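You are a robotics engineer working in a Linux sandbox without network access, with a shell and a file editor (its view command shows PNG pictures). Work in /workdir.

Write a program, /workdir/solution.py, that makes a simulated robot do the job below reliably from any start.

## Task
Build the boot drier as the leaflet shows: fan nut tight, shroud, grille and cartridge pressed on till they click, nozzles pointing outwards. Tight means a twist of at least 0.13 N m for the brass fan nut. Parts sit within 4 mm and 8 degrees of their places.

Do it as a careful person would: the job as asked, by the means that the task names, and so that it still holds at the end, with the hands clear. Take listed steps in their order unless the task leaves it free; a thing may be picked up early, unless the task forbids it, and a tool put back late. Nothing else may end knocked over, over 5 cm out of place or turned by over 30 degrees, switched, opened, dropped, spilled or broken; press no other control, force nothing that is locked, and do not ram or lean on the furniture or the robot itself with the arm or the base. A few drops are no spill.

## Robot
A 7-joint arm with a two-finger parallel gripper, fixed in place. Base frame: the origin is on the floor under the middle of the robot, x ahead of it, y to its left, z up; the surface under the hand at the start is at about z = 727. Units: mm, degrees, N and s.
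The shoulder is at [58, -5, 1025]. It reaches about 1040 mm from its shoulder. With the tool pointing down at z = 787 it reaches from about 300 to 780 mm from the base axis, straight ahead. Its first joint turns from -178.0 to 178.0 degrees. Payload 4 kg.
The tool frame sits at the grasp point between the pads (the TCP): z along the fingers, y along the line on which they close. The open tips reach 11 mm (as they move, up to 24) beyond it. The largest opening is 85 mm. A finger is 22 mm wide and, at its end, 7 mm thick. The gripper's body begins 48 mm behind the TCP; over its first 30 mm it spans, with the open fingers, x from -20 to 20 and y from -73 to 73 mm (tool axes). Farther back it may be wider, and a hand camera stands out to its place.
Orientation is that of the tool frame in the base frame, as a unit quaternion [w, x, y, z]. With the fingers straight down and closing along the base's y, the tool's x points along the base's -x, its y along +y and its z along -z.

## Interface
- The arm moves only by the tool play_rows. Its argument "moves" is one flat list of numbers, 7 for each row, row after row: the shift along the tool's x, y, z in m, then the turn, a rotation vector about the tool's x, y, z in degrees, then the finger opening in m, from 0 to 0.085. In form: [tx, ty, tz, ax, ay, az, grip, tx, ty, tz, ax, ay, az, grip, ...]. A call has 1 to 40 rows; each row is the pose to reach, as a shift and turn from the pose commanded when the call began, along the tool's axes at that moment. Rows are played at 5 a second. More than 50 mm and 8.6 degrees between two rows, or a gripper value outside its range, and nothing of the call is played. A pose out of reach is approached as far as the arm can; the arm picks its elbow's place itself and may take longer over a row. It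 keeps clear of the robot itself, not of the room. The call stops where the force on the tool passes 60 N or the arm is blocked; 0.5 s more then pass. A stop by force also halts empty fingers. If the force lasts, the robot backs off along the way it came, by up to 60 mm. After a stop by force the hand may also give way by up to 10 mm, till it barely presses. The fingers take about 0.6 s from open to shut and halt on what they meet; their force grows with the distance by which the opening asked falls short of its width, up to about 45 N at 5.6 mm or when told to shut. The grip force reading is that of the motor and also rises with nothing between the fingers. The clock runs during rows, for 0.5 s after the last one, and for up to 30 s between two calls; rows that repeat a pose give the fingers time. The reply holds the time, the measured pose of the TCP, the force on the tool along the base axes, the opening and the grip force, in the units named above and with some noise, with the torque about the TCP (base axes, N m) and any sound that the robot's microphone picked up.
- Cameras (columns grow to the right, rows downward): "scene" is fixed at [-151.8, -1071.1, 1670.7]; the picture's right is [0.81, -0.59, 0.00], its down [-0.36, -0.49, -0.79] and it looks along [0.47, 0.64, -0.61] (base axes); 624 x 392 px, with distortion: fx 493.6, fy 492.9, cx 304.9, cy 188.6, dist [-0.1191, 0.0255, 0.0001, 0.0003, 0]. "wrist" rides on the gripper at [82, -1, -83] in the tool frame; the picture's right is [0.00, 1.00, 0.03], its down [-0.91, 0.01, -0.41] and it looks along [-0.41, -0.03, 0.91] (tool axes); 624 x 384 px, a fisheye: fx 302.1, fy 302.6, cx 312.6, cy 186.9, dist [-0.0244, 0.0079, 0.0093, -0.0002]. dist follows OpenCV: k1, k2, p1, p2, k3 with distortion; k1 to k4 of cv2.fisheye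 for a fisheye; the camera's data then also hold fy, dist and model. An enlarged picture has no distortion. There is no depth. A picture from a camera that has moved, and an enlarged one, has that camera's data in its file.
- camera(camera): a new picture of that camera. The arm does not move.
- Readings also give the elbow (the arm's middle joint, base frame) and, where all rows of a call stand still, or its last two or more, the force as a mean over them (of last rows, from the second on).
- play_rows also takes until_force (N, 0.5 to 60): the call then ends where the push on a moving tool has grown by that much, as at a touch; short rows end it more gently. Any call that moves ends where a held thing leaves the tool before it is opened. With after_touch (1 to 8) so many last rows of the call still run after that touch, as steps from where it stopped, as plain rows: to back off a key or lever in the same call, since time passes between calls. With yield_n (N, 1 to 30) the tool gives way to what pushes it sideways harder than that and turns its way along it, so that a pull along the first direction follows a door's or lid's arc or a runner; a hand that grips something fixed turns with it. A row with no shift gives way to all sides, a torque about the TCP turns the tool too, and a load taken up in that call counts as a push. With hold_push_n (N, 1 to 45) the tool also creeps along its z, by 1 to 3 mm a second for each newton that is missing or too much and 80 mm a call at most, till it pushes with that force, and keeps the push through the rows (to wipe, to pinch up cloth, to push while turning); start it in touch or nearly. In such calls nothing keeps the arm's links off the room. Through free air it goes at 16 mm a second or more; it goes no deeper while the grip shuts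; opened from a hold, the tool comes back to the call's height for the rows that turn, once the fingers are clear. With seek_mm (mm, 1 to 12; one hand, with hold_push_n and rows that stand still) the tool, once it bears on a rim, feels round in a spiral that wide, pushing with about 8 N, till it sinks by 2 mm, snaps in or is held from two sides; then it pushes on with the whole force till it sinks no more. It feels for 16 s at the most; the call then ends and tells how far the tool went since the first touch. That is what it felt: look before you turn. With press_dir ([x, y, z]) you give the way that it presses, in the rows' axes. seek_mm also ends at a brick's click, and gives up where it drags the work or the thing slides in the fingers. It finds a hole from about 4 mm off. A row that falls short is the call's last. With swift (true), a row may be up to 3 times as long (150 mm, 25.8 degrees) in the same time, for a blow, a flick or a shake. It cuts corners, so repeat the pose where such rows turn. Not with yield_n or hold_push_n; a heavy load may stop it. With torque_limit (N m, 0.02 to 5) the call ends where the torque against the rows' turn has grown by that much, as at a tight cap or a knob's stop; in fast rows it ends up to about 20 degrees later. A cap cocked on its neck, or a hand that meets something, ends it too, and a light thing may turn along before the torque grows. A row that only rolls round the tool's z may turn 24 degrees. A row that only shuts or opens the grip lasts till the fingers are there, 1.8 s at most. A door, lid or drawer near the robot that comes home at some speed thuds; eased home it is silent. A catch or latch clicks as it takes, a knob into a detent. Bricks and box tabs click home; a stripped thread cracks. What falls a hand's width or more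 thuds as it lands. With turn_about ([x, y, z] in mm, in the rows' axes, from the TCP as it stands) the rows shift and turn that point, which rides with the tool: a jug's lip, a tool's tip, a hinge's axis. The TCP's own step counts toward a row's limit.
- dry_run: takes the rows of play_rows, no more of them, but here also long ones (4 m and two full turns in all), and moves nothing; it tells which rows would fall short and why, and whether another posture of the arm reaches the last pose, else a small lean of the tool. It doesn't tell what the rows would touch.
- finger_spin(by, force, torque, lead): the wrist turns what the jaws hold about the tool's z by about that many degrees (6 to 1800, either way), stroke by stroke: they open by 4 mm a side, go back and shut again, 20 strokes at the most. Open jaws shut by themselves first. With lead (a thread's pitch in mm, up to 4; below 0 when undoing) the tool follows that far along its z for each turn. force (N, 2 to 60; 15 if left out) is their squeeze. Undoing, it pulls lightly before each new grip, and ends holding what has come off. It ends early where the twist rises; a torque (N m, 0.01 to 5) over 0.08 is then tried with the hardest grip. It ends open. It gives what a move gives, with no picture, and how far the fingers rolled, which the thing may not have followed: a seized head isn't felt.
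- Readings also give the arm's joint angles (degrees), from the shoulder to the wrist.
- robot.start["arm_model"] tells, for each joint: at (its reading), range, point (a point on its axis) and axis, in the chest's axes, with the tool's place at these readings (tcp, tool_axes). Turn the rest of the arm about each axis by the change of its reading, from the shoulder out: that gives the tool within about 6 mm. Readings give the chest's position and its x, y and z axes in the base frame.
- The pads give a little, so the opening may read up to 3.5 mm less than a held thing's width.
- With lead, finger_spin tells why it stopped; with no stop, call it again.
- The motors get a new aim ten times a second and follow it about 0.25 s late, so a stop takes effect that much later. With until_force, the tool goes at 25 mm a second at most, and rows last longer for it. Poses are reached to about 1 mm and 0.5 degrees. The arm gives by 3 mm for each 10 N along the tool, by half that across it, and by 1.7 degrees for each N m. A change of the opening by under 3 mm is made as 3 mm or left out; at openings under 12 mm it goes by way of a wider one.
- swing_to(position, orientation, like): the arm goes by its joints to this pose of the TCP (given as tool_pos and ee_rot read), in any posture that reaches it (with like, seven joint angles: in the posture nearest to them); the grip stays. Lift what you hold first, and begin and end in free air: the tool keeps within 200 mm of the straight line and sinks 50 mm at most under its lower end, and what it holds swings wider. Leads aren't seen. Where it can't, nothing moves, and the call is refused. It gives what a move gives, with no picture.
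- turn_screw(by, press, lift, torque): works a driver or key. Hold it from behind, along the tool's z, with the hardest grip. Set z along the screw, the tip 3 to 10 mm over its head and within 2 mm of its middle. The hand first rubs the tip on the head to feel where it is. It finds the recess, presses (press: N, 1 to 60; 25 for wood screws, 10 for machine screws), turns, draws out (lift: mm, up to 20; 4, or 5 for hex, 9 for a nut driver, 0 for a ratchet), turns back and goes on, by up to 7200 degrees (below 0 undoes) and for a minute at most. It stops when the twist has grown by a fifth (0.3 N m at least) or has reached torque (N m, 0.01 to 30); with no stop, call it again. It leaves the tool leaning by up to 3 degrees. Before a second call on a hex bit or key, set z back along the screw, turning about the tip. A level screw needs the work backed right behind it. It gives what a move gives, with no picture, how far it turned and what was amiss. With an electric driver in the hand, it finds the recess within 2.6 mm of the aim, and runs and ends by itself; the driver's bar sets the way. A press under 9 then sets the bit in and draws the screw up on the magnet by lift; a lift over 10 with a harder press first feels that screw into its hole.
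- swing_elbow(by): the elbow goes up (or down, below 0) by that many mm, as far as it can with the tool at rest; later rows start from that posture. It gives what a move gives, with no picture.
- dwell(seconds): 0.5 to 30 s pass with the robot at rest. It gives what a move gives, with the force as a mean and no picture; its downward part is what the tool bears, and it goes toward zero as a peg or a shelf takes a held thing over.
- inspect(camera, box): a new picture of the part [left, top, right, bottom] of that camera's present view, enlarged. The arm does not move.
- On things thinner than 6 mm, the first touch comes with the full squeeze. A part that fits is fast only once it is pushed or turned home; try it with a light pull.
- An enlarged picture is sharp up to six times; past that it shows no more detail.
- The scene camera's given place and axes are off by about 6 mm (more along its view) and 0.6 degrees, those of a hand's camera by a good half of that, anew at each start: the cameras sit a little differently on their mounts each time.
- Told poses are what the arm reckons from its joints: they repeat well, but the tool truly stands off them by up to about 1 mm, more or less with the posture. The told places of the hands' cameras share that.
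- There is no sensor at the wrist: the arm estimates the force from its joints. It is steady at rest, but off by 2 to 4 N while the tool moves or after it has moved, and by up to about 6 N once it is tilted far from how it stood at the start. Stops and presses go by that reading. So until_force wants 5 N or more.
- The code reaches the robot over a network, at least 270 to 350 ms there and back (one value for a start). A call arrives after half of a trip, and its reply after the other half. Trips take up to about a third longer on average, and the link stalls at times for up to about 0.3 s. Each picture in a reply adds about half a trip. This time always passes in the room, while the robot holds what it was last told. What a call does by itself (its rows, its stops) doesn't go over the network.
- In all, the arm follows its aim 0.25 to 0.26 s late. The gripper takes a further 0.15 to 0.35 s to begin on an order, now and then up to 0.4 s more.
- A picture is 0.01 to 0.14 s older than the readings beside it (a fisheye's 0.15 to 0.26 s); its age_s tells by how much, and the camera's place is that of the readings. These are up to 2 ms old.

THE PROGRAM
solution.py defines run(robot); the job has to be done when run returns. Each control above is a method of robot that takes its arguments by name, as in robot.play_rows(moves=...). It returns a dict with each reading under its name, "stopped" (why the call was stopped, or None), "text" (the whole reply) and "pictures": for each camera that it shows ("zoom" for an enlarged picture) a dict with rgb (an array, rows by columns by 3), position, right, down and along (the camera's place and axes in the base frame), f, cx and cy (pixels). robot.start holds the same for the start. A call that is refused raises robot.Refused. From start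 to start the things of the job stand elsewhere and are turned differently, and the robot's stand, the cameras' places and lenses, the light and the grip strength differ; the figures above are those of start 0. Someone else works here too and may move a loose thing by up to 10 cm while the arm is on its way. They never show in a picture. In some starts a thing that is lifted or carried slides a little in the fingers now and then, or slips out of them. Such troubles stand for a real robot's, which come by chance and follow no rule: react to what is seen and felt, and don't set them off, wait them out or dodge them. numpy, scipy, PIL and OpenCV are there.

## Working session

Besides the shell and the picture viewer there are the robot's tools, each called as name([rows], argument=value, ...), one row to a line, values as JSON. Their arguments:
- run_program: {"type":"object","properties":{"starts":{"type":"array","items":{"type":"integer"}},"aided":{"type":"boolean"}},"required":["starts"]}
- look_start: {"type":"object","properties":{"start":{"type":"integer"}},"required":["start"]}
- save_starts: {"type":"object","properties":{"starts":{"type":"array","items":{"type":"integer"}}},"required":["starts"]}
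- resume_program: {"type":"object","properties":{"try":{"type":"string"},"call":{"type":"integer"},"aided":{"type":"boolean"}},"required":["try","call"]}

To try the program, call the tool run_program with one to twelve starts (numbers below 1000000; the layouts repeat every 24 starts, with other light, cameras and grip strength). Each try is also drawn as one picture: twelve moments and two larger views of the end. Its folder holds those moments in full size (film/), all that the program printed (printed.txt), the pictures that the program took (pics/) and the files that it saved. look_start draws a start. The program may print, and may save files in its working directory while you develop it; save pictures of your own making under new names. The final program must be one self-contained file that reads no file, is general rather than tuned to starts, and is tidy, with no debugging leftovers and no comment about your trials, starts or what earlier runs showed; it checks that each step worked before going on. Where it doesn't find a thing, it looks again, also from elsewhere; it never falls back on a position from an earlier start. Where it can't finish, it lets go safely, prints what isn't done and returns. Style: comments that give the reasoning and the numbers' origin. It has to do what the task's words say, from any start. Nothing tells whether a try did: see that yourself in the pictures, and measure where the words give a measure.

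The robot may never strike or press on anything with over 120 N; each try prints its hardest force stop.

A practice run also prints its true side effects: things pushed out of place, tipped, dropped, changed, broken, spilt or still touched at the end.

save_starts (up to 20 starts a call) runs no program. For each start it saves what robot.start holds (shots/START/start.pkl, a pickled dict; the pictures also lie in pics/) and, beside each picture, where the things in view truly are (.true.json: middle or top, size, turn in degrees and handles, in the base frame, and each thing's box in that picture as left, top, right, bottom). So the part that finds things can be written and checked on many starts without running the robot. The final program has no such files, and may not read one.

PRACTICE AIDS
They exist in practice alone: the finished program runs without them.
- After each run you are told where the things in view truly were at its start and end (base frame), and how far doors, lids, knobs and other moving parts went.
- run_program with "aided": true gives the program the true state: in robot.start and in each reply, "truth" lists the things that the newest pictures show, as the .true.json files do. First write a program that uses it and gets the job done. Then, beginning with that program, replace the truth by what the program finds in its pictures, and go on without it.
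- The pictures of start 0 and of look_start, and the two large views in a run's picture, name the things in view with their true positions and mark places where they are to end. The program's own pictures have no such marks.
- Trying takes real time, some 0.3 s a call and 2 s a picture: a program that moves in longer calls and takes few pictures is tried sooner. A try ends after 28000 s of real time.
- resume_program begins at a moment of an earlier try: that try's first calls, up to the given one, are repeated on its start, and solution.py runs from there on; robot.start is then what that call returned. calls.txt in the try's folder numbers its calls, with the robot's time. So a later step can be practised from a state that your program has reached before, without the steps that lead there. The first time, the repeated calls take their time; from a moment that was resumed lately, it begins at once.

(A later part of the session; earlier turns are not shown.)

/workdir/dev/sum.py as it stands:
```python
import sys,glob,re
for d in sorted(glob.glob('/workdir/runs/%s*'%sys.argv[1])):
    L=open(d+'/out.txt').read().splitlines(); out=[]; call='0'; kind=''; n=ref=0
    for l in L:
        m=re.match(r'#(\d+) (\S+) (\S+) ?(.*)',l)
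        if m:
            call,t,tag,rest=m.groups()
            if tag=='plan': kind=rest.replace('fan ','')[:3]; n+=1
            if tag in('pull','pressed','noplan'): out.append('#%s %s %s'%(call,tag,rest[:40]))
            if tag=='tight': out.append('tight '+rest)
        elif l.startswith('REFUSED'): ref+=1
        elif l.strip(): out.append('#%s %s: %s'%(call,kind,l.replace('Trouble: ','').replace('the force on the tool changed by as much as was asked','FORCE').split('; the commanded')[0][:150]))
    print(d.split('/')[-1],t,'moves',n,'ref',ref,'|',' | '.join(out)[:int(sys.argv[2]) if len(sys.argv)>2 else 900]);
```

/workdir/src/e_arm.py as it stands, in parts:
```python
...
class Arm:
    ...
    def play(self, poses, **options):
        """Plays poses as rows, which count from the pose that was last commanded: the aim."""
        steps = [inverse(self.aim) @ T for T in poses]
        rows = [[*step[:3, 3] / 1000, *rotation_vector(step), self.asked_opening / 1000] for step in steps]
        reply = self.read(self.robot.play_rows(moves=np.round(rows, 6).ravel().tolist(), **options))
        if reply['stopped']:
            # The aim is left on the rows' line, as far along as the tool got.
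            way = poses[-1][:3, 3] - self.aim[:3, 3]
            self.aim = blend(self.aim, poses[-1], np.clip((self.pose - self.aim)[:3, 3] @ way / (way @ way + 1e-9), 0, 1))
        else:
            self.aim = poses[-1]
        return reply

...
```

run_program(starts=[108,110,111,112,113,114,115,116,117,119])

```text
start 108: the program ran to its end; ended at 2107 s after 944 calls; force stops 0; side effects: none; picture: runs/024_start108/film.png
truly, at the start (base frame, mm): boot drier base middle [658.0, -88.0, 800.0], turned -77.0 degrees; grey drip dish middle [512.0, 325.0, 760.0], turned 147.0 degrees; long white duct middle [721.0, 130.0, 810.0], turned 156.0 degrees; short yellow duct middle [599.0, 349.0, 788.0], turned 0.0 degrees; orange nozzle middle [742.0, -454.0, 765.0], turned -160.0 degrees; grey drip dish middle [536.0, 136.0, 760.0], turned -70.0 degrees; long white duct middle [674.0, 239.0, 810.0], turned 90.0 degrees; short yellow duct middle [671.0, 380.0, 776.0], turned -10.0 degrees; orange nozzle middle [699.0, -391.0, 769.0], turned -125.0 degrees; grey drip dish middle [433.0, 263.0, 760.0], turned 108.0 degrees; long white duct middle [603.0, 169.0, 810.0], turned 90.0 degrees; orange nozzle middle [501.0, -349.0, 779.0], turned 35.0 degrees; grey drip dish middle [335.0, 176.0, 748.0], turned -79.0 degrees; long white duct middle [604.0, 239.0, 810.0], turned 90.0 degrees; orange nozzle middle [382.0, -369.0, 769.0], turned -5.0 degrees; black fan rotor middle [397.0, -170.0, 765.0], turned 19.0 degrees
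truly, at the end (base frame, mm): boot drier base middle [658.0, -88.0, 800.0], turned -77.0 degrees; grey drip dish middle [679.0, 24.0, 813.0], turned 103.0 degrees; long white duct middle [591.0, 3.0, 864.0], turned -167.0 degrees; short yellow duct middle [591.0, 3.0, 938.0], turned 12.0 degrees; orange nozzle middle [586.0, 25.0, 1005.0], turned 103.0 degrees; grey drip dish middle [638.0, -199.0, 813.0], turned 103.0 degrees; long white duct middle [679.0, 24.0, 864.0], turned 103.0 degrees; short yellow duct middle [679.0, 24.0, 938.0], turned 13.0 degrees; orange nozzle middle [644.0, -220.0, 953.0], turned -76.0 degrees; grey drip dish middle [726.0, -178.0, 813.0], turned -77.0 degrees; long white duct middle [639.0, -199.0, 864.0], turned 104.0 degrees; orange nozzle middle [732.0, -200.0, 953.0], turned -76.0 degrees; grey drip dish middle [591.0, 3.0, 813.0], turned -77.0 degrees; long white duct middle [726.0, -179.0, 864.0], turned 104.0 degrees; orange nozzle middle [674.0, 45.0, 1005.0], turned 103.0 degrees; white air filter middle [686.0, -81.0, 867.0], turned -57.0 degrees

start 110: the program ran to its end; ended at 1976 s after 945 calls; force stops 0; side effects: none; picture: runs/024_start110/film.png
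truly, at the start (base frame, mm): boot drier base middle [644.0, -219.0, 798.0], turned -94.0 degrees; grey drip dish middle [594.0, 183.0, 758.0], turned 161.0 degrees; long white duct middle [818.0, 15.0, 796.0], turned -33.0 degrees; short yellow duct middle [669.0, 113.0, 786.0], turned 85.0 degrees; orange nozzle middle [799.0, -447.0, 755.0], turned 161.0 degrees; grey drip dish middle [571.0, 87.0, 758.0], turned 134.0 degrees; long white duct middle [689.0, 233.0, 808.0], turned -35.0 degrees; short yellow duct middle [675.0, 183.0, 786.0], turned 85.0 degrees; orange nozzle middle [617.0, -469.0, 800.0], turned -95.0 degrees; grey drip dish middle [490.0, 192.0, 758.0], turned 50.0 degrees; long white duct middle [663.0, 43.0, 808.0], turned 85.0 degrees; orange nozzle middle [531.0, -528.0, 774.0], turned -116.0 degrees; grey drip dish middle [400.0, 105.0, 752.0], turned 28.0 degrees; long white duct middle [744.0, 177.0, 808.0], turned 85.0 degrees; orange nozzle middle [403.0, -519.0, 767.0], turned 123.0 degrees; black fan rotor middle [479.0, -45.0, 763.0], turned 160.0 degrees
truly, at the end (base frame, mm): boot drier base middle [645.0, -219.0, 798.0], turned -94.0 degrees; grey drip dish middle [594.0, -320.0, 811.0], turned -94.0 degrees; long white duct middle [607.0, -113.0, 862.0], turned -4.0 degrees; short yellow duct middle [607.0, -113.0, 936.0], turned 86.0 degrees; orange nozzle middle [608.0, -91.0, 1003.0], turned 86.0 degrees; grey drip dish middle [696.0, -118.0, 811.0], turned 87.0 degrees; long white duct middle [594.0, -320.0, 862.0], turned -94.0 degrees; short yellow duct middle [697.0, -119.0, 936.0], turned 86.0 degrees; orange nozzle middle [681.0, -348.0, 951.0], turned -94.0 degrees; grey drip dish middle [684.0, -326.0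, 811.0], turned -93.0 degrees; long white duct middle [697.0, -119.0, 862.0], turned 86.0 degrees; orange nozzle middle [593.0, -342.0, 951.0], turned -94.0 degrees; grey drip dish middle [607.0, -113.0, 811.0], turned -94.0 degrees; long white duct middle [683.0, -326.0, 862.0], turned 86.0 degrees; orange nozzle middle [699.0, -97.0, 1003.0], turned 86.0 degrees; white air filter middle [673.0, -221.0, 865.0], turned 168.0 degrees

start 111: the program ran to its end; ended at 3030 s after 1332 calls; force stops 0; side effects: none; picture: runs/024_start111/film.png
truly, at the start (base frame, mm): boot drier base middle [669.0, -86.0, 793.0], turned -86.0 degrees; grey drip dish middle [545.0, 307.0, 753.0], turned 37.0 degrees; long white duct middle [739.0, 134.0, 803.0], turned -46.0 degrees; short yellow duct middle [676.0, 379.0, 759.0], turned 36.0 degrees; orange nozzle middle [676.0, -392.0, 762.0], turned -108.0 degrees; grey drip dish middle [568.0, 155.0, 753.0], turned 51.0 degrees; long white duct middle [712.0, 248.0, 803.0], turned 93.0 degrees; short yellow duct middle [551.0, 465.0, 749.0], turned -170.0 degrees; orange nozzle middle [800.0, -399.0, 762.0], turned -1.0 degrees; grey drip dish middle [386.0, 319.0, 749.0], turned -119.0 degrees; long white duct middle [646.0, 174.0, 803.0], turned 93.0 degrees; orange nozzle middle [556.0, -328.0, 770.0], turned 98.0 degrees; grey drip dish middle [464.0, 166.0, 753.0], turned -100.0 degrees; long white duct middle [642.0, 244.0, 803.0], turned 93.0 degrees; orange nozzle middle [472.0, -447.0, 762.0], turned -60.0 degrees; black fan rotor middle [477.0, 42.0, 758.0], turned -12.0 degrees
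truly, at the end (base frame, mm): boot drier base middle [666.0, -86.0, 793.0], turned -87.0 degrees; grey drip dish middle [716.0, -188.0, 806.0], turned 93.0 degrees; long white duct middle [616.0, 16.0, 857.0], turned -177.0 degrees; short yellow duct middle [616.0, 16.0, 931.0], turned 3.0 degrees; orange nozzle middle [705.0, 42.0, 999.0], turned 92.0 degrees; grey drip dish middle [706.0, 21.0, 806.0], turned -87.0 degrees; long white duct middle [706.0, 20.0, 857.0], turned 2.0 degrees; short yellow duct middle [706.0, 20.0, 931.0], turned 3.0 degrees; orange nozzle middle [616.0, 38.0, 999.0], turned 93.0 degrees; grey drip dish middle [626.0, -192.0, 806.0], turned 93.0 degrees; long white duct middle [625.0, -192.0, 857.0], turned 92.0 degrees; orange nozzle middle [717.0, -209.0, 947.0], turned -87.0 degrees; grey drip dish middle [616.0, 16.0, 806.0], turned 93.0 degrees; long white duct middle [716.0, -187.0, 857.0], turned 93.0 degrees; orange nozzle middle [626.0, -213.0, 947.0], turned -88.0 degrees; white air filter middle [694.0, -84.0, 860.0], turned -93.0 degrees

start 112: the program ran to its end; ended at 2784 s after 1251 calls; force stops 0; side effects: none; picture: runs/024_start112/film.png
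truly, at the start (base frame, mm): boot drier base middle [648.0, -135.0, 790.0], turned -100.0 degrees; grey drip dish middle [547.0, 237.0, 750.0], turned -85.0 degrees; long white duct middle [779.0, 94.0, 800.0], turned 148.0 degrees; short yellow duct middle [666.0, 93.0, 778.0], turned 89.0 degrees; orange nozzle middle [828.0, -427.0, 747.0], turned 107.0 degrees; grey drip dish middle [578.0, 116.0, 750.0], turned 173.0 degrees; long white duct middle [738.0, 232.0, 800.0], turned 89.0 degrees; short yellow duct middle [672.0, 274.0, 778.0], turned -45.0 degrees; orange nozzle middle [647.0, -564.0, 759.0], turned -109.0 degrees; grey drip dish middle [404.0, 254.0, 745.0], turned -143.0 degrees; long white duct middle [737.0, 162.0, 800.0], turned 89.0 degrees; orange nozzle middle [601.0, -432.0, 769.0], turned 46.0 degrees; grey drip dish middle [460.0, 154.0, 750.0], turned -152.0 degrees; long white duct middle [667.0, 163.0, 800.0], turned 89.0 degrees; orange nozzle middle [471.0, -529.0, 759.0], turned -158.0 degrees; black fan rotor middle [503.0, 13.0, 755.0], turned -68.0 degrees
truly, at the end (base frame, mm): boot drier base middle [648.0, -135.0, 790.0], turned -100.0 degrees; grey drip dish middle [585.0, -229.0, 803.0], turned -100.0 degrees; long white duct middle [622.0, -24.0, 854.0], turned -10.0 degrees; short yellow duct middle [711.0, -40.0, 928.0], turned 79.0 degrees; orange nozzle middle [626.0, -3.0, 995.0], turned 79.0 degrees; grey drip dish middle [674.0, -245.0, 803.0], turned -100.0 degrees; long white duct middle [674.0, -245.0, 854.0], turned -11.0 degrees; short yellow duct middle [622.0, -24.0, 928.0], turned 169.0 degrees; orange nozzle middle [582.0, -251.0, 943.0], turned -100.0 degrees; grey drip dish middle [622.0,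 -24.0, 803.0], turned -100.0 degrees; long white duct middle [585.0, -229.0, 854.0], turned -10.0 degrees; orange nozzle middle [670.0, -267.0, 943.0], turned -101.0 degrees; grey drip dish middle [711.0, -40.0, 803.0], turned -100.0 degrees; long white duct middle [711.0, -40.0, 854.0], turned 79.0 degrees; orange nozzle middle [716.0, -19.0, 995.0], turned 79.0 degrees; white air filter middle [676.0, -140.0, 857.0], turned 172.0 degrees

start 113: the program ran to its end; ended at 1913 s after 843 calls; force stops 0; side effects: none; picture: runs/024_start113/film.png
truly, at the start (base frame, mm): boot drier base middle [687.0, -78.0, 799.0], turned -101.0 degrees; grey drip dish middle [591.0, 362.0, 759.0], turned -107.0 degrees; long white duct middle [802.0, 128.0, 809.0], turned 81.0 degrees; short yellow duct middle [647.0, 294.0, 787.0], turned -36.0 degrees; orange nozzle middle [730.0, -440.0, 768.0], turned -52.0 degrees; grey drip dish middle [625.0, 179.0, 759.0], turned 35.0 degrees; long white duct middle [747.0, 369.0, 809.0], turned -41.0 degrees; short yellow duct middle [651.0, 387.0, 787.0], turned 16.0 degrees; orange nozzle middle [653.0, -325.0, 802.0], turned -96.0 degrees; grey drip dish middle [471.0, 366.0, 755.0], turned 39.0 degrees; long white duct middle [713.0, 185.0, 809.0], turned 175.0 degrees; orange nozzle middle [578.0, -317.0, 802.0], turned -96.0 degrees; grey drip dish middle [459.0, 235.0, 754.0], turned -102.0 degrees; long white duct middle [720.0, 255.0, 809.0], turned 84.0 degrees; orange nozzle middle [398.0, -338.0, 763.0], turned 65.0 degrees; black fan rotor middle [531.0, 93.0, 764.0], turned 4.0 degrees
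truly, at the end (base frame, mm): boot drier base middle [663.0, -78.0, 799.0], turned -96.0 degrees; grey drip dish middle [591.0, 362.0, 759.0], turned -107.0 degrees; long white duct middle [803.0, 128.0, 809.0], turned 81.0 degrees; short yellow duct middle [647.0, 294.0, 787.0], turned -36.0 degrees; orange nozzle middle [731.0, -440.0, 768.0], turned -52.0 degrees; grey drip dish middle [625.0, 179.0, 759.0], turned 35.0 degrees; long white duct middle [748.0, 369.0, 809.0], turned -41.0 degrees; short yellow duct middle [651.0, 387.0, 787.0], turned 16.0 degrees; orange nozzle middle [653.0, -326.0, 802.0], turned -96.0 degrees; grey drip dish middle [470.0, 366.0, 755.0], turned 39.0 degrees; long white duct middle [713.0, 185.0, 809.0], turned 175.0 degrees; orange nozzle middle [578.0, -318.0, 802.0], turned -96.0 degrees; grey drip dish middle [458.0, 235.0, 754.0], turned -101.0 degrees; long white duct middle [721.0, 255.0, 809.0], turned 84.0 degrees; orange nozzle middle [396.0, -338.0, 763.0], turned 65.0 degrees; green fan shroud middle [691.0, -81.0, 839.0], turned -154.0 degrees

start 114: the program ran to its end; ended at 2799 s after 1297 calls; force stops 0; side effects: none; picture: runs/024_start114/film.png
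truly, at the start (base frame, mm): boot drier base middle [634.0, -127.0, 797.0], turned 81.0 degrees; grey drip dish middle [521.0, 278.0, 757.0], turned -20.0 degrees; long white duct middle [769.0, 125.0, 795.0], turned -4.0 degrees; short yellow duct middle [671.0, 320.0, 785.0], turned 30.0 degrees; orange nozzle middle [764.0, -373.0, 754.0], turned -168.0 degrees; grey drip dish middle [540.0, 160.0, 757.0], turned -56.0 degrees; long white duct middle [695.0, 204.0, 807.0], turned 86.0 degrees; short yellow duct middle [620.0, 139.0, 785.0], turned 86.0 degrees; orange nozzle middle [673.0, -497.0, 766.0], turned 6.0 degrees; grey drip dish middle [424.0, 295.0, 757.0], turned 61.0 degrees; long white duct middle [630.0, 279.0, 807.0], turned 86.0 degrees; orange nozzle middle [504.0, -422.0, 766.0], turned 59.0 degrees; grey drip dish middle [441.0, 124.0, 757.0], turned 64.0 degrees; long white duct middle [625.0, 209.0, 807.0], turned 86.0 degrees; orange nozzle middle [386.0, -374.0, 766.0], turned 1.0 degrees; black fan rotor middle [467.0, 38.0, 762.0], turned 46.0 degrees
truly, at the end (base frame, mm): boot drier base middle [634.0, -127.0, 797.0], turned 81.0 degrees; grey drip dish middle [662.0, -237.0, 810.0], turned 81.0 degrees; long white duct middle [607.0, -17.0, 861.0], turned -99.0 degrees; short yellow duct middle [573.0, -222.0, 935.0], turned -101.0 degrees; orange nozzle middle [700.0, -11.0, 950.0], turned 81.0 degrees; grey drip dish middle [607.0, -16.0, 810.0], turned -100.0 degrees; long white duct middle [573.0, -222.0, 861.0], turned -10.0 degrees; short yellow duct middle [662.0, -236.0, 935.0], turned -9.0 degrees; orange nozzle middle [610.0, 5.0, 950.0], turned 80.0 degrees; grey drip dish middle [572.0, -222.0, 810.0], turned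 -99.0 degrees; long white duct middle [662.0, -237.0, 861.0], turned 81.0 degrees; orange nozzle middle [569.0, -244.0, 1002.0], turned -101.0 degrees; grey drip dish middle [696.0, -31.0, 810.0], turned 80.0 degrees; long white duct middle [696.0, -32.0, 861.0], turned 81.0 degrees; orange nozzle middle [659.0, -258.0, 1002.0], turned -99.0 degrees; white air filter middle [607.0, -122.0, 864.0], turned -21.0 degrees

start 115: the program ran to its end; ended at 517 s after 261 calls; force stops 0; side effects: none; picture: runs/024_start115/film.png
truly, at the start (base frame, mm): boot drier base middle [650.0, 29.0, 792.0], turned 106.0 degrees; grey drip dish middle [516.0, 386.0, 752.0], turned 160.0 degrees; long white duct middle [767.0, 280.0, 790.0], turned -143.0 degrees; short yellow duct middle [533.0, 453.0, 780.0], turned 61.0 degrees; orange nozzle middle [807.0, -187.0, 755.0], turned -109.0 degrees; grey drip dish middle [522.0, 273.0, 752.0], turned -119.0 degrees; long white duct middle [664.0, 352.0, 802.0], turned 96.0 degrees; short yellow duct middle [627.0, 472.0, 780.0], turned 93.0 degrees; orange nozzle middle [658.0, -388.0, 756.0], turned -69.0 degrees; grey drip dish middle [339.0, 362.0, 748.0], turned -21.0 degrees; long white duct middle [601.0, 275.0, 802.0], turned 96.0 degrees; orange nozzle middle [574.0, -245.0, 794.0], turned -84.0 degrees; grey drip dish middle [410.0, 221.0, 752.0], turned 91.0 degrees; long white duct middle [594.0, 345.0, 802.0], turned 96.0 degrees; orange nozzle middle [417.0, -341.0, 757.0], turned -3.0 degrees; black fan rotor middle [470.0, 134.0, 757.0], turned -49.0 degrees
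truly, at the end (base frame, mm): boot drier base middle [650.0, 29.0, 792.0], turned 106.0 degrees; grey drip dish middle [516.0, 386.0, 752.0], turned 160.0 degrees; long white duct middle [767.0, 280.0, 790.0], turned -143.0 degrees; short yellow duct middle [533.0, 453.0, 780.0], turned 61.0 degrees; orange nozzle middle [807.0, -187.0, 755.0], turned -109.0 degrees; grey drip dish middle [522.0, 273.0, 752.0], turned -119.0 degrees; long white duct middle [664.0, 352.0, 802.0], turned 96.0 degrees; short yellow duct middle [627.0, 472.0, 780.0], turned 93.0 degrees; orange nozzle middle [658.0, -388.0, 756.0], turned -69.0 degrees; grey drip dish middle [339.0, 362.0, 748.0], turned -21.0 degrees; long white duct middle [601.0, 275.0, 802.0], turned 96.0 degrees; orange nozzle middle [574.0, -245.0, 794.0], turned -84.0 degrees; grey drip dish middle [410.0, 221.0, 752.0], turned 91.0 degrees; long white duct middle [594.0, 345.0, 802.0], turned 96.0 degrees; orange nozzle middle [417.0, -341.0, 757.0], turned -3.0 degrees; black fan rotor middle [470.0, 134.0, 757.0], turned -49.0 degrees

start 116: the program ran to its end; ended at 2072 s after 941 calls; force stops 0; side effects: none; picture: runs/024_start116/film.png
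truly, at the start (base frame, mm): boot drier base middle [672.0, -196.0, 794.0], turned -3.0 degrees; grey drip dish middle [541.0, 226.0, 756.0], turned 157.0 degrees; long white duct middle [625.0, 9.0, 806.0], turned -144.0 degrees; short yellow duct middle [674.0, 347.0, 772.0], turned 134.0 degrees; orange nozzle middle [686.0, -382.0, 798.0], turned -91.0 degrees; grey drip dish middle [543.0, 109.0, 756.0], turned 83.0 degrees; long white duct middle [693.0, 202.0, 806.0], turned 89.0 degrees; short yellow duct middle [582.0, 408.0, 752.0], turned -142.0 degrees; orange nozzle middle [611.0, -381.0, 798.0], turned -91.0 degrees; grey drip dish middle [414.0, 285.0, 756.0], turned -148.0 degrees; long white duct middle [622.0, 133.0, 806.0], turned 89.0 degrees; orange nozzle middle [621.0, -503.0, 765.0], turned -90.0 degrees; grey drip dish middle [425.0, 103.0, 756.0], turned 177.0 degrees; long white duct middle [623.0, 203.0, 806.0], turned 89.0 degrees; orange nozzle middle [417.0, -476.0, 765.0], turned 120.0 degrees; black fan rotor middle [538.0, 2.0, 761.0], turned 127.0 degrees
truly, at the end (base frame, mm): boot drier base middle [673.0, -196.0, 794.0], turned -3.0 degrees; grey drip dish middle [571.0, -146.0, 809.0], turned 177.0 degrees; long white duct middle [572.0, -146.0, 860.0], turned -93.0 degrees; short yellow duct middle [569.0, -236.0, 934.0], turned 86.0 degrees; orange nozzle middle [798.0, -247.0, 945.0], turned -3.0 degrees; grey drip dish middle [779.0, -156.0, 805.0], turned -2.0 degrees; long white duct middle [780.0, -156.0, 856.0], turned -3.0 degrees; short yellow duct middle [574.0, -146.0, 934.0], turned -3.0 degrees; orange nozzle middle [803.0, -157.0, 945.0], turned -3.0 degrees; grey drip dish middle [567.0, -235.0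, 809.0], turned 177.0 degrees; long white duct middle [568.0, -236.0, 860.0], turned 87.0 degrees; orange nozzle middle [553.0, -145.0, 1001.0], turned 177.0 degrees; grey drip dish middle [775.0, -246.0, 805.0], turned -3.0 degrees; long white duct middle [775.0, -246.0, 856.0], turned 177.0 degrees; orange nozzle middle [548.0, -235.0, 1001.0], turned 176.0 degrees; white air filter middle [676.0, -168.0, 861.0], turned 106.0 degrees

start 117: the program ran to its end; ended at 2100 s after 940 calls; force stops 0; side effects: none; picture: runs/024_start117/film.png
truly, at the start (base frame, mm): boot drier base middle [653.0, 21.0, 796.0], turned 49.0 degrees; grey drip dish middle [493.0, 350.0, 756.0], turned 103.0 degrees; long white duct middle [662.0, 249.0, 806.0], turned 93.0 degrees; short yellow duct middle [585.0, 385.0, 784.0], turned 93.0 degrees; orange nozzle middle [777.0, -269.0, 757.0], turned 106.0 degrees; grey drip dish middle [519.0, 227.0, 756.0], turned 13.0 degrees; long white duct middle [655.0, 389.0, 806.0], turned 93.0 degrees; short yellow duct middle [659.0, 319.0, 784.0], turned 93.0 degrees; orange nozzle middle [617.0, -265.0, 799.0], turned 127.0 degrees; grey drip dish middle [319.0, 318.0, 751.0], turned -48.0 degrees; long white duct middle [592.0, 246.0, 806.0], turned 93.0 degrees; orange nozzle middle [368.0, -324.0, 761.0], turned 69.0 degrees; grey drip dish middle [428.0, 228.0, 756.0], turned 85.0 degrees; long white duct middle [623.0, 532.0, 752.0], turned 172.0 degrees; orange nozzle middle [531.0, -310.0, 765.0], turned 42.0 degrees; black fan rotor middle [444.0, 129.0, 761.0], turned 42.0 degrees
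truly, at the end (base frame, mm): boot drier base middle [653.0, 21.0, 796.0], turned 49.0 degrees; grey drip dish middle [687.0, 130.0, 809.0], turned 50.0 degrees; long white duct middle [621.0, -87.0, 860.0], turned 49.0 degrees; short yellow duct middle [621.0, -87.0, 934.0], turned 139.0 degrees; orange nozzle middle [537.0, -45.0, 1001.0], turned -131.0 degrees; grey drip dish middle [756.0, 71.0, 809.0], turned 49.0 degrees; long white duct middle [755.0, 71.0, 860.0], turned -40.0 degrees; short yellow duct middle [552.0, -29.0, 934.0], turned -41.0 degrees; orange nozzle middle [769.0, 88.0, 949.0], turned 50.0 degrees; grey drip dish middle [551.0, -28.0, 809.0], turned 49.0 degrees; long white duct middle [687.0, 130.0, 860.0], turned -41.0 degrees; orange nozzle middle [701.0, 147.0, 949.0], turned 50.0 degrees; grey drip dish middle [620.0, -87.0, 809.0], turned 49.0 degrees; long white duct middle [552.0, -29.0, 860.0], turned 140.0 degrees; orange nozzle middle [606.0, -103.0, 1001.0], turned -131.0 degrees; white air filter middle [632.0, 40.0, 863.0], turned -96.0 degrees

start 119: the program ran to its end; ended at 1806 s after 854 calls; force stops 0; side effects: none; picture: runs/024_start119/film.png
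truly, at the start (base frame, mm): boot drier base middle [619.0, -68.0, 799.0], turned -95.0 degrees; grey drip dish middle [469.0, 273.0, 759.0], turned 112.0 degrees; long white duct middle [642.0, 158.0, 809.0], turned 96.0 degrees; short yellow duct middle [523.0, 329.0, 787.0], turned -147.0 degrees; orange nozzle middle [791.0, -344.0, 762.0], turned -165.0 degrees; grey drip dish middle [495.0, 116.0, 759.0], turned 128.0 degrees; long white duct middle [634.0, 227.0, 809.0], turned 96.0 degrees; short yellow duct middle [556.0, 289.0, 787.0], turned 96.0 degrees; orange nozzle middle [625.0, -362.0, 802.0], turned -84.0 degrees; grey drip dish middle [377.0, 253.0, 759.0], turned 117.0 degrees; long white duct middle [572.0, 150.0, 809.0], turned 96.0 degrees; orange nozzle middle [536.0, -333.0, 777.0], turned 96.0 degrees; grey drip dish middle [381.0, 111.0, 759.0], turned 128.0 degrees; long white duct middle [564.0, 220.0, 809.0], turned 96.0 degrees; orange nozzle middle [663.0, -461.0, 768.0], turned -121.0 degrees; black fan rotor middle [424.0, -49.0, 764.0], turned 12.0 degrees
truly, at the end (base frame, mm): boot drier base middle [619.0, -68.0, 799.0], turned -95.0 degrees; grey drip dish middle [583.0, 39.0, 812.0], turned 85.0 degrees; long white duct middle [583.0, 39.0, 863.0], turned 175.0 degrees; short yellow duct middle [583.0, 40.0, 937.0], turned 175.0 degrees; orange nozzle middle [585.0, 62.0, 1004.0], turned 86.0 degrees; grey drip dish middle [566.0, -168.0, 812.0], turned -95.0 degrees; long white duct middle [672.0, 32.0, 863.0], turned 85.0 degrees; short yellow duct middle [672.0, 32.0, 937.0], turned -5.0 degrees; orange nozzle middle [653.0, -198.0, 952.0], turned -95.0 degrees; grey drip dish middle [655.0, -176.0, 812.0],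 turned -95.0 degrees; long white duct middle [565.0, -168.0, 863.0], turned 175.0 degrees; orange nozzle middle [674.0, 53.0, 1004.0], turned 85.0 degrees; grey drip dish middle [673.0, 32.0, 812.0], turned 85.0 degrees; long white duct middle [655.0, -176.0, 863.0], turned 85.0 degrees; orange nozzle middle [563.0, -189.0, 952.0], turned -95.0 degrees; white air filter middle [647.0, -71.0, 866.0], turned -67.0 degrees
```

```bash
cd /workdir; python dev/sum.py 024 1500; grep -h ' end ' runs/024*/out.txt
```

```text
024_start108 2107s/2275 moves 27 ref 0 | tight 2070 [] | #254 shr: the shroud is not where it was seen | #300 fil: the filter has slipped out of the fingers | #324 fil: the filter has slipped out of the fingers | #813 noz: the nozzle has slipped out of the fingers | #942 noz: The boot drier is built.
024_start110 1976s/2253 moves 23 ref 0 | tight 2340 [] | #943 noz: The boot drier is built.
024_start111 3030s/3310 moves 29 ref 0 | tight 2430 [] | #434 car: the cartridge did not go in | #452 car: the cartridge did not go in | #526 car: the cartridge did not go in | #600 car: the cartridge did not go in | #612 car: the cartridge did not go in | #684 car: the cartridge did not go in | #791 dri: the fingers did not get the drip dish | #1330 noz: The boot drier is built.
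024_start112 2784s/3124 moves 28 ref 0 | tight 2250 [] | #415 car: the cartridge did not go in | #432 car: the cartridge did not go in | #510 car: the cartridge did not go in | #584 car: the cartridge did not go in | #596 car: the cartridge did not go in | #668 car: the cartridge did not go in | #681 car: the cartridge did not go in | #1249 noz: The boot drier is built.
024_start113 1913s/2569 moves 11 ref 0 | tight 2340 [] | #413 car: the cartridge did not go in | #437 car: the cartridge did not go in | #564 car: the cartridge did not go in | #576 car: the cartridge did not go in | #647 car: the cartridge did not go in | #659 car: the cartridge did not go in | #727 car: the cartridge did not go in | #739 car: the cartridge did not go in | #808 car: the cartridge did not go in | #820 car: the cartridge did not go in | #820 car: Giving up: too many tries | #839 car: Not fitted: cartridge, drip dish, drip dish, drip dish, drip dish, long duct, long duct, long duct, long duct, short duct, short duct, nozzle, nozzle,
024_start114 2799s/2988 moves 32 ref 8 | #181 nut: the fan nut is not where it was seen | tight 2250 [] | #736 sho: the short duct has slipped out of the fingers | #880 noz: there is no clear way for the arm | #965 noz: there is no clear way for the arm | #977 noz: the nozzle is not in the fingers as it should be | #980 noz: stopped in row 4: FORCE | #993 noz: stopped in row 3: FORCE | #1287 noz: The boot drier is built.
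024_start115 517s/451 moves 0 ref 0 | #0 : the views of the base and its mat do not agree | #0 : the views of the base and its mat do not agree | #0 : the views of the base and its mat do not agree | #0 : Giving up: too many tries | #0 : Not fitted: everything.
024_start116 2072s/2409 moves 25 ref 1 | tight 2070 [] | #798 noz: the nozzle did not go in | #845 noz: the nozzle is not where it was seen | #936 noz: The boot drier is built.
024_start117 2100s/2270 moves 26 ref 0 | tight 2070 [] | #691 noz: the nozzle is not where it was seen | #937 noz: The boot drier is built.
024_start119 1806s/2127 moves 22 ref 0 | #121 nut: the fingers did not get the fan nut | tight 2160 [] | #852 noz: The boot drier is built.
#944 2107s/2275 end 351 MB
#945 1976s/2253 end 349 MB
#1332 3030s/3310 end 352 MB
#1251 2784s/3124 end 351 MB
#843 1913s/2569 end 347 MB
#1289 2799s/2988 end 349 MB
#261 517s/451 end 327 MB
#940 2072s/2409 end 350 MB
#940 2100s/2270 end 343 MB
#854 1806s/2127 end 339 MB
```

```bash
cd /workdir/runs/024_start113; awk '/plan cartridge/{f=1} f' out.txt | cut -c1-190 | head -48; sed -n 1,140p /workdir/src/b_parts.py | grep -n -i -A4 'CARTRIDGE\b\|WELL' | cut -c1-200
```

```text
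#394 857s/1402 plan cartridge 4.03 26 23.31 67.52 48 48 base
#400 875s/1412 022_pick v47 0.78 [-1.29  0.68 -0.  ] 0.49
#409 896s/1432 held 0.77 0.77 [0.21 0.36 0.77] [0.05 0.32 0.12]
#409 896s/1432 023_seat v48 0.67 [-0.13 -0.96  0.04] [-0.02 -0.    0.17]
#413 902s/1442 held 0.72 0.72 [-0.54 -0.27  0.11] [ 0.02 -0.06  0.04]
#413 902s/1442 024_seat v49 0.71 [ 0.09 -0.    0.05] [-0.02 -0.   -0.07]
Trouble: the cartridge did not go in
#424 954s/1533 held 0.43 0.8 [-0.97  0.02 -6.53] [ -0.04 -14.04  -0.13]
#424 954s/1533 025_seat v50 0.81 [-2.14  1.92 -0.01] [-0.    0.   -0.28]
#433 977s/1558 held 0.8 0.8 [0.07 0.11 0.16] [-0.01  0.07 -0.05]
#433 977s/1558 026_seat v51 0.7 [ 1.07 -1.34  0.04] [-0.02 -0.    0.03]
#437 983s/1568 held 0.71 0.71 [-0.13 -0.38 -0.07] [ 0.01 -0.02  0.04]
#437 983s/1569 027_seat v52 0.68 [0.05 0.01 0.06] [-0.02 -0.01  0.04]
Trouble: the cartridge did not go in
#449 1020s/1631 held 0.75 0.75 [-0.11  0.25 -0.38] [-0.   -0.79 -0.01]
#453 1026s/1637 held 0.74 0.74 [0.5  0.14 0.31] [-0.01 -0.13 -0.08]
#455 1029s/1640 off [-0.48 -0.5  -0.01] []
#460 1036s/1648 028_done v55 0.1 [-0.   -3.08  1.37] [-0.09  0.   -0.  ]
#471 1058s/1662 base 0.69 [-0.45  0.53  0.03] [ 0.02  0.14 -0.25]
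#481 1079s/1676 update 3 base 0.79 mat 0.69 car 0.46 MISSING []
#495 1107s/1693 update 3 base 0.79 mat 0.69 car 0.55 MISSING []
#495 1107s/1694 plan cartridge 3.78 26 30.29 59.96 48 48 base
#501 1121s/1701 029_pick v65 0.68 [-0.82 -0.88 -0.02] 0.67
#510 1146s/1722 held 0.77 0.77 [-0.44  0.4   0.84] [-0.03  0.28 -0.06]
#510 1146s/1722 030_seat v66 0.8 [-0.28  0.82 -0.02] [-0.01  0.01  0.1 ]
#514 1151s/1731 held 0.74 0.74 [-0.26 -0.23  0.29] [0.02 0.05 0.03]
#514 1151s/1731 031_seat v67 0.78 [ 0.   -0.1  -0.04] [-0.02  0.01  0.03]
#520 1177s/1788 off [  7.85  -0.11 -11.85] []
#524 1184s/1795 032_done v68 0.31 [ 4.83  0.2  -0.01] [-0.  0. -0.]
#537 1212s/1812 base 0.65 [ 0.76  0.48 -0.21] [-0.01  0.01 -0.11]
#547 1233s/1825 update 3 base 0.79 mat 0.69  MISSING []
#547 1233s/1825 plan cartridge 1.64 26 9.71 14.93 48 48 base
#552 1248s/1832 033_pick v75 0.85 [-0.92 -0.25 -0.  ] 0.7
#560 1268s/1851 held 0.78 0.78 [0.46 0.11 0.05] [-0.06  0.24 -0.02]
#560 1268s/1851 034_seat v76 0.78 [ 0.4   0.38 -0.01] [-0.    0.    0.03]
#564 1274s/1859 held 0.73 0.73 [-0.31  0.14  0.15] [-0.    0.04 -0.  ]
#564 1274s/1859 035_seat v77 0.72 [ 0.08 -0.04 -0.01] [-0.    0.   -0.03]
Trouble: the cartridge did not go in
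#572 1300s/1902 held 0.81 0.81 [ 0.69 -0.   -0.21] [-0.1   0.48 -0.03]
#572 1300s/1902 036_seat v78 0.38 [-3.83 -1.73  0.02] [0.   0.   0.29]
#576 1305s/1909 held 0.71 0.71 [-0.33  0.34  0.32] [0.07 0.07 0.02]
#576 1305s/1909 037_seat v79 0.68 [-1.36  0.07  0.03] [0.   0.   0.79]
Trouble: the cartridge did not go in
#585 1336s/1957 held 0.77 0.77 [-0.24 -0.17 -0.12] [-0.06  0.01 -0.02]
#589 1342s/1961 held 0.72 0.72 [-0.13  0.1  -0.14] [0.01 0.01 0.  ]
#591 1346s/1964 off [0.13 0.09 0.04] []
#595 1352s/1969 038_done v82 0.78 [ 0.39 -0.17 -0.  ] [-0. -0. -0.]
#607 1377s/1985 base 0.72 [ 0.47 -2.42 -0.15] [-0.    0.03  0.25]
39:SHAFT, WELL = shift(0, 28), shift(0, -52)
40-DECK, SOCKET_TOP, SPIGOT = 53.0, 74.0, 20.0
41-LEDGE = 50.7  # inside the shroud, for the filter
42-THREAD = 6.5  # the nut runs this far down the shaft, at 1 mm a turn (M6)
43-
--
49:            cylinder(30, DECK, 64, 21.4, rims='Tt', frame=WELL),
50-            cylinder(47, DECK, DECK + 0.3, rims=rims[:1], frame=SHAFT),
51-            cylinder(18, DECK, 59, rims='T', frame=SHAFT),
52-            cylinder(8, 59, 85, rims='S', frame=SHAFT),
53-            cylinder(6, 85, 96, rims='TS', frame=SHAFT)]
--
67:CARTRIDGE = Kind('cartridge', [cylinder(17, 0, 2, rims='B'), cylinder(19.4, 1.2, 10, rims='BS'), cylinder(26, 10, 32),
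68-                               cylinder(22, 32, 34, rims='T')], 'purple', ROUND, step=1.5)
69-GRILLE = Kind('grille', [cylinder(51, 0, 6, rims='BS'), cylinder(58, 6, 20), cylinder(52, 20, 23, 44, rims='Tt'),
70-                         cylinder(12, 20, 23, rims='T')], 'grey', ROUND)
71-DISH = Kind('drip dish', [Solid((84, 58), 0, 16, 6, (78, 52), 3, 'TBSt'), Solid((78, 52), 0, 3, 3, 39.4, 1, 'b'),
--
78:CLICKING = {SHROUD: 48, CARTRIDGE: 0, GRILLE: 41}  # with the opening at which both finger tips stand on the part's top
79-# In the order of search: once the boldly coloured parts are known, their edges mislead no more.
80:PARTS = (SHROUD, SHORT, NOZZLE, CARTRIDGE, NUT, GRILLE, DISH, LONG, FILTER, ROTOR)
81-
82-
83-# The mat carries three wooden racks. Its frame lies in its top face, 12 mm over the table.
84-MAT_SIZE, MAT_HEIGHT = (884, 349), 12.0
```

```bash
cd /workdir/runs/024_start113; awk '$1>=410 && $1<=421 || $1>=511 && $1<=521 || $1>=561 && $1<=570' moves.txt | sed "s/ q \[[^]]*\]//; s/play_rows //" | cut -c1-400; python - <<'E'
import cv2,glob,numpy as np
ims=[cv2.resize(cv2.imread(glob.glob('d%03d_*'%n)[0]),(400,400)) for n in (22,23,24,25,31,32,33,35)]
cv2.imwrite('/workdir/m.png',np.vstack([np.hstack(ims[:4]),np.hstack(ims[4:])]))
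E
```

```text
410 897.9 {} 1 [-2.72  0.06  0.93  0.11 -0.22 -0.19  0.  ] -> [632.0, -50.9, 889.6] F [0.3, 1.3, 1.5] T [0.25, -0.05, -0.15] 26.1 {}
411 900.3 {'until_force': 10} 8 [-34.12  -0.08  14.3    0.     0.     0.     0.  ] -> [632.2, -50.6, 852.1] F [0.7, 1.2, 1.9] T [0.52, -0.01, -0.3] 26.1 {}
412 901.7 dwell {'seconds': 0.5}  -> [632.0, -50.5, 852.4] F [0.6, 1.2, 1.8] T [0.5, -0.02, -0.31] 26.1 {}
414 903.4 {} 1 [-1.28  0.13  0.64 -0.08  0.08 -0.01  0.  ] -> [632.0, -50.4, 851.0] F [0.3, 1.7, 1.6] T [0.45, -0.08, -0.32] 26.1 {}
415 905.5 {'until_force': 8} 8 [-15.69  -0.05   6.55   0.     0.     0.     0.  ] -> [631.2, -50.3, 846.7] F [0.1, 0.7, 3.6] T [0.32, 0.02, -0.22] 26.1 {'stopped': 'stopped in row 7: FORCE'}
416 923.0 {'hold_push_n': 10, 'press_dir': [-0.9227, -0.003, 0.3855], 'seek_mm': 3} 5 [0. 0. 0. 0. 0. 0. 0.] -> [631.0, -55.2, 845.0] F [2.5, 0.3, 5.1] T [0.03, -0.15, -0.47] 26.1 {'the tool went since the first touch': '[-0.5, -4.7, -1.3]'}
417 926.2 {'hold_push_n': 3, 'press_dir': [-0.9227, -0.003, 0.3855]} 12 [0. 0. 0. 0. 0. 0. 0.] -> [629.7, -53.6, 845.3] F [0.6, 1.5, 1.5] T [0.53, 0.08, -0.38] 26.1 {}
418 929.1 {'until_force': 10} 10 [ 42.97  -0.53 -17.23   0.     0.     0.     0.  ] -> [630.0, -53.4, 891.6] F [0.6, 2.1, 1.3] T [0.27, -0.12, -0.13] 26.1 {}
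419 934.6 swing_to   -> [570.4, -48.1, 1012.3] F [1.0, 2.1, 0.7] T [0.26, -0.04, -0.39] 26.1 {}
420 940.5 swing_to   -> [371.8, -66.0, 854.2] F [1.3, 0.4, 2.0] T [0.32, -0.1, -0.29] 26.1 {}
421 946.4 swing_to   -> [413.0, 52.0, 831.1] F [-0.3, 0.1, 0.6] T [0.15, -0.08, -0.17] 26.1 {}
511 1147.5 {} 1 [-2.06 -1.07  0.55  0.12 -0.15  0.01  0.  ] -> [624.6, -82.0, 892.4] F [-0.5, 0.2, 0.6] T [0.21, 0.01, -0.08] 26.1 {}
512 1149.9 {'until_force': 10} 8 [-32.     0.04  18.58   0.     0.     0.     0.  ] -> [624.6, -81.4, 855.2] F [-1.2, 0.4, 1.1] T [0.31, 0.01, -0.28] 26.1 {}
513 1151.3 dwell {'seconds': 0.5}  -> [624.6, -81.4, 855.6] F [-1.3, 0.5, 1.2] T [0.3, 0.02, -0.28] 26.1 {}
515 1153.0 {} 1 [-1.5   0.28  0.69  0.   -0.07 -0.04  0.  ] -> [624.6, -81.3, 854.4] F [-1.5, 0.7, 1.1] T [0.34, 0.0, -0.26] 26.1 {}
516 1155.2 {'until_force': 8} 8 [-14.69   0.01   8.55   0.     0.     0.     0.  ] -> [624.3, -81.7, 849.4] F [-1.3, -0.5, 1.7] T [0.4, -0.13, -0.09] 26.1 {'stopped': 'stopped in row 7: FORCE'}
517 1166.8 {'hold_push_n': 10, 'press_dir': [-0.8644, 0.0006, 0.5029], 'seek_mm': 3} 5 [0. 0. 0. 0. 0. 0. 0.] -> [619.2, -87.5, 846.7] F [-0.5, 0.9, 8.5] T [0.48, -0.13, -0.04] 25.7 {'the tool went since the first touch': '[-5.3, -6.0, -2.2]'}
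518 1170.1 {'hold_push_n': 3, 'press_dir': [-0.8644, 0.0006, 0.5029]} 12 [0. 0. 0. 0. 0. 0. 0.] -> [619.1, -87.4, 847.2] F [2.1, 1.2, 4.2] T [0.36, -0.16, -0.13] 25.7 {}
519 1173.9 {'hold_push_n': 45, 'press_dir': [-0.8678, -0.0038, 0.497]} 15 [0. 0. 0. 0. 0. 0. 0.] -> [619.5, -87.8, 827.7] F [-8.6, -0.3, 46.0] T [0.97, -0.38, -0.02] 25.7 {}
520 1177.2 {'hold_push_n': 3, 'press_dir': [-0.8678, -0.0038, 0.497]} 12 [0. 0. 0. 0. 0. 0. 0.] -> [619.2, -87.6, 828.6] F [1.0, 0.6, 4.0] T [0.37, -0.24, -0.11] 25.7 {}
521 1179.1 {} 1 [ 0.  0.  0.  0.  0.  0. 48.] -> [619.1, -87.6, 828.3] F [-1.0, 0.0, 0.0] T [0.27, -0.18, -0.04] 48.4 {}
561 1270.1 {} 1 [-0.74 -0.3   2.6   0.07 -0.38 -0.02  0.  ] -> [634.3, -69.8, 895.4] F [-0.4, -0.1, -0.4] T [0.26, -0.15, -0.17] 26.1 {}
562 1272.6 {'until_force': 10} 8 [-9.34  0.04 35.8   0.    0.    0.    0.  ] -> [633.9, -69.7, 857.8] F [0.4, 1.1, 0.2] T [0.15, 0.09, -0.12] 26.1 {}
563 1273.9 dwell {'seconds': 0.5}  -> [633.8, -69.7, 858.1] F [0.4, 1.1, 0.3] T [0.16, 0.1, -0.12] 26.1 {}
565 1275.6 {} 1 [-0.11 -0.07  1.82 -0.01 -0.04  0.03  0.  ] -> [633.7, -69.7, 856.8] F [0.0, 1.3, 0.6] T [0.07, -0.01, -0.24] 26.1 {}
566 1277.7 {'until_force': 8} 8 [-4.28  0.02 16.45  0.    0.    0.    0.  ] -> [634.0, -68.9, 852.0] F [-1.3, 1.4, 2.9] T [0.25, -0.17, -0.14] 26.1 {'stopped': 'stopped in row 6: FORCE'}
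567 1288.2 {'hold_push_n': 10, 'press_dir': [-0.2518, 0.0012, 0.9678], 'seek_mm': 3} 5 [0. 0. 0. 0. 0. 0. 0.] -> [627.9, -70.2, 850.8] F [-4.8, 0.2, 3.8] T [0.18, -0.06, 0.06] 25.7 {'stopped': 'stopped in row 5: it sank and bears again, or is held from two sides; the commanded pose is now the measured one', 'the tool went since the first touch': '[-6.4, -1.1, -0.6]'}
568 1291.5 {'hold_push_n': 3, 'press_dir': [-0.2518, 0.0012, 0.9678]} 12 [0. 0. 0. 0. 0. 0. 0.] -> [627.9, -70.3, 851.6] F [-5.2, 0.3, 3.5] T [0.13, -0.02, 0.07] 25.7 {}
569 1294.5 {'until_force': 10} 10 [ 12.61   0.24 -44.36   0.     0.     0.     0.  ] -> [630.1, -69.9, 898.5] F [-1.1, 1.6, -0.1] T [-0.09, -0.27, -0.08] 25.7 {}
570 1298.2 swing_to   -> [633.6, -67.7, 898.5] F [0.5, 1.2, 0.1] T [0.19, 0.04, -0.07] 25.7 {}
```

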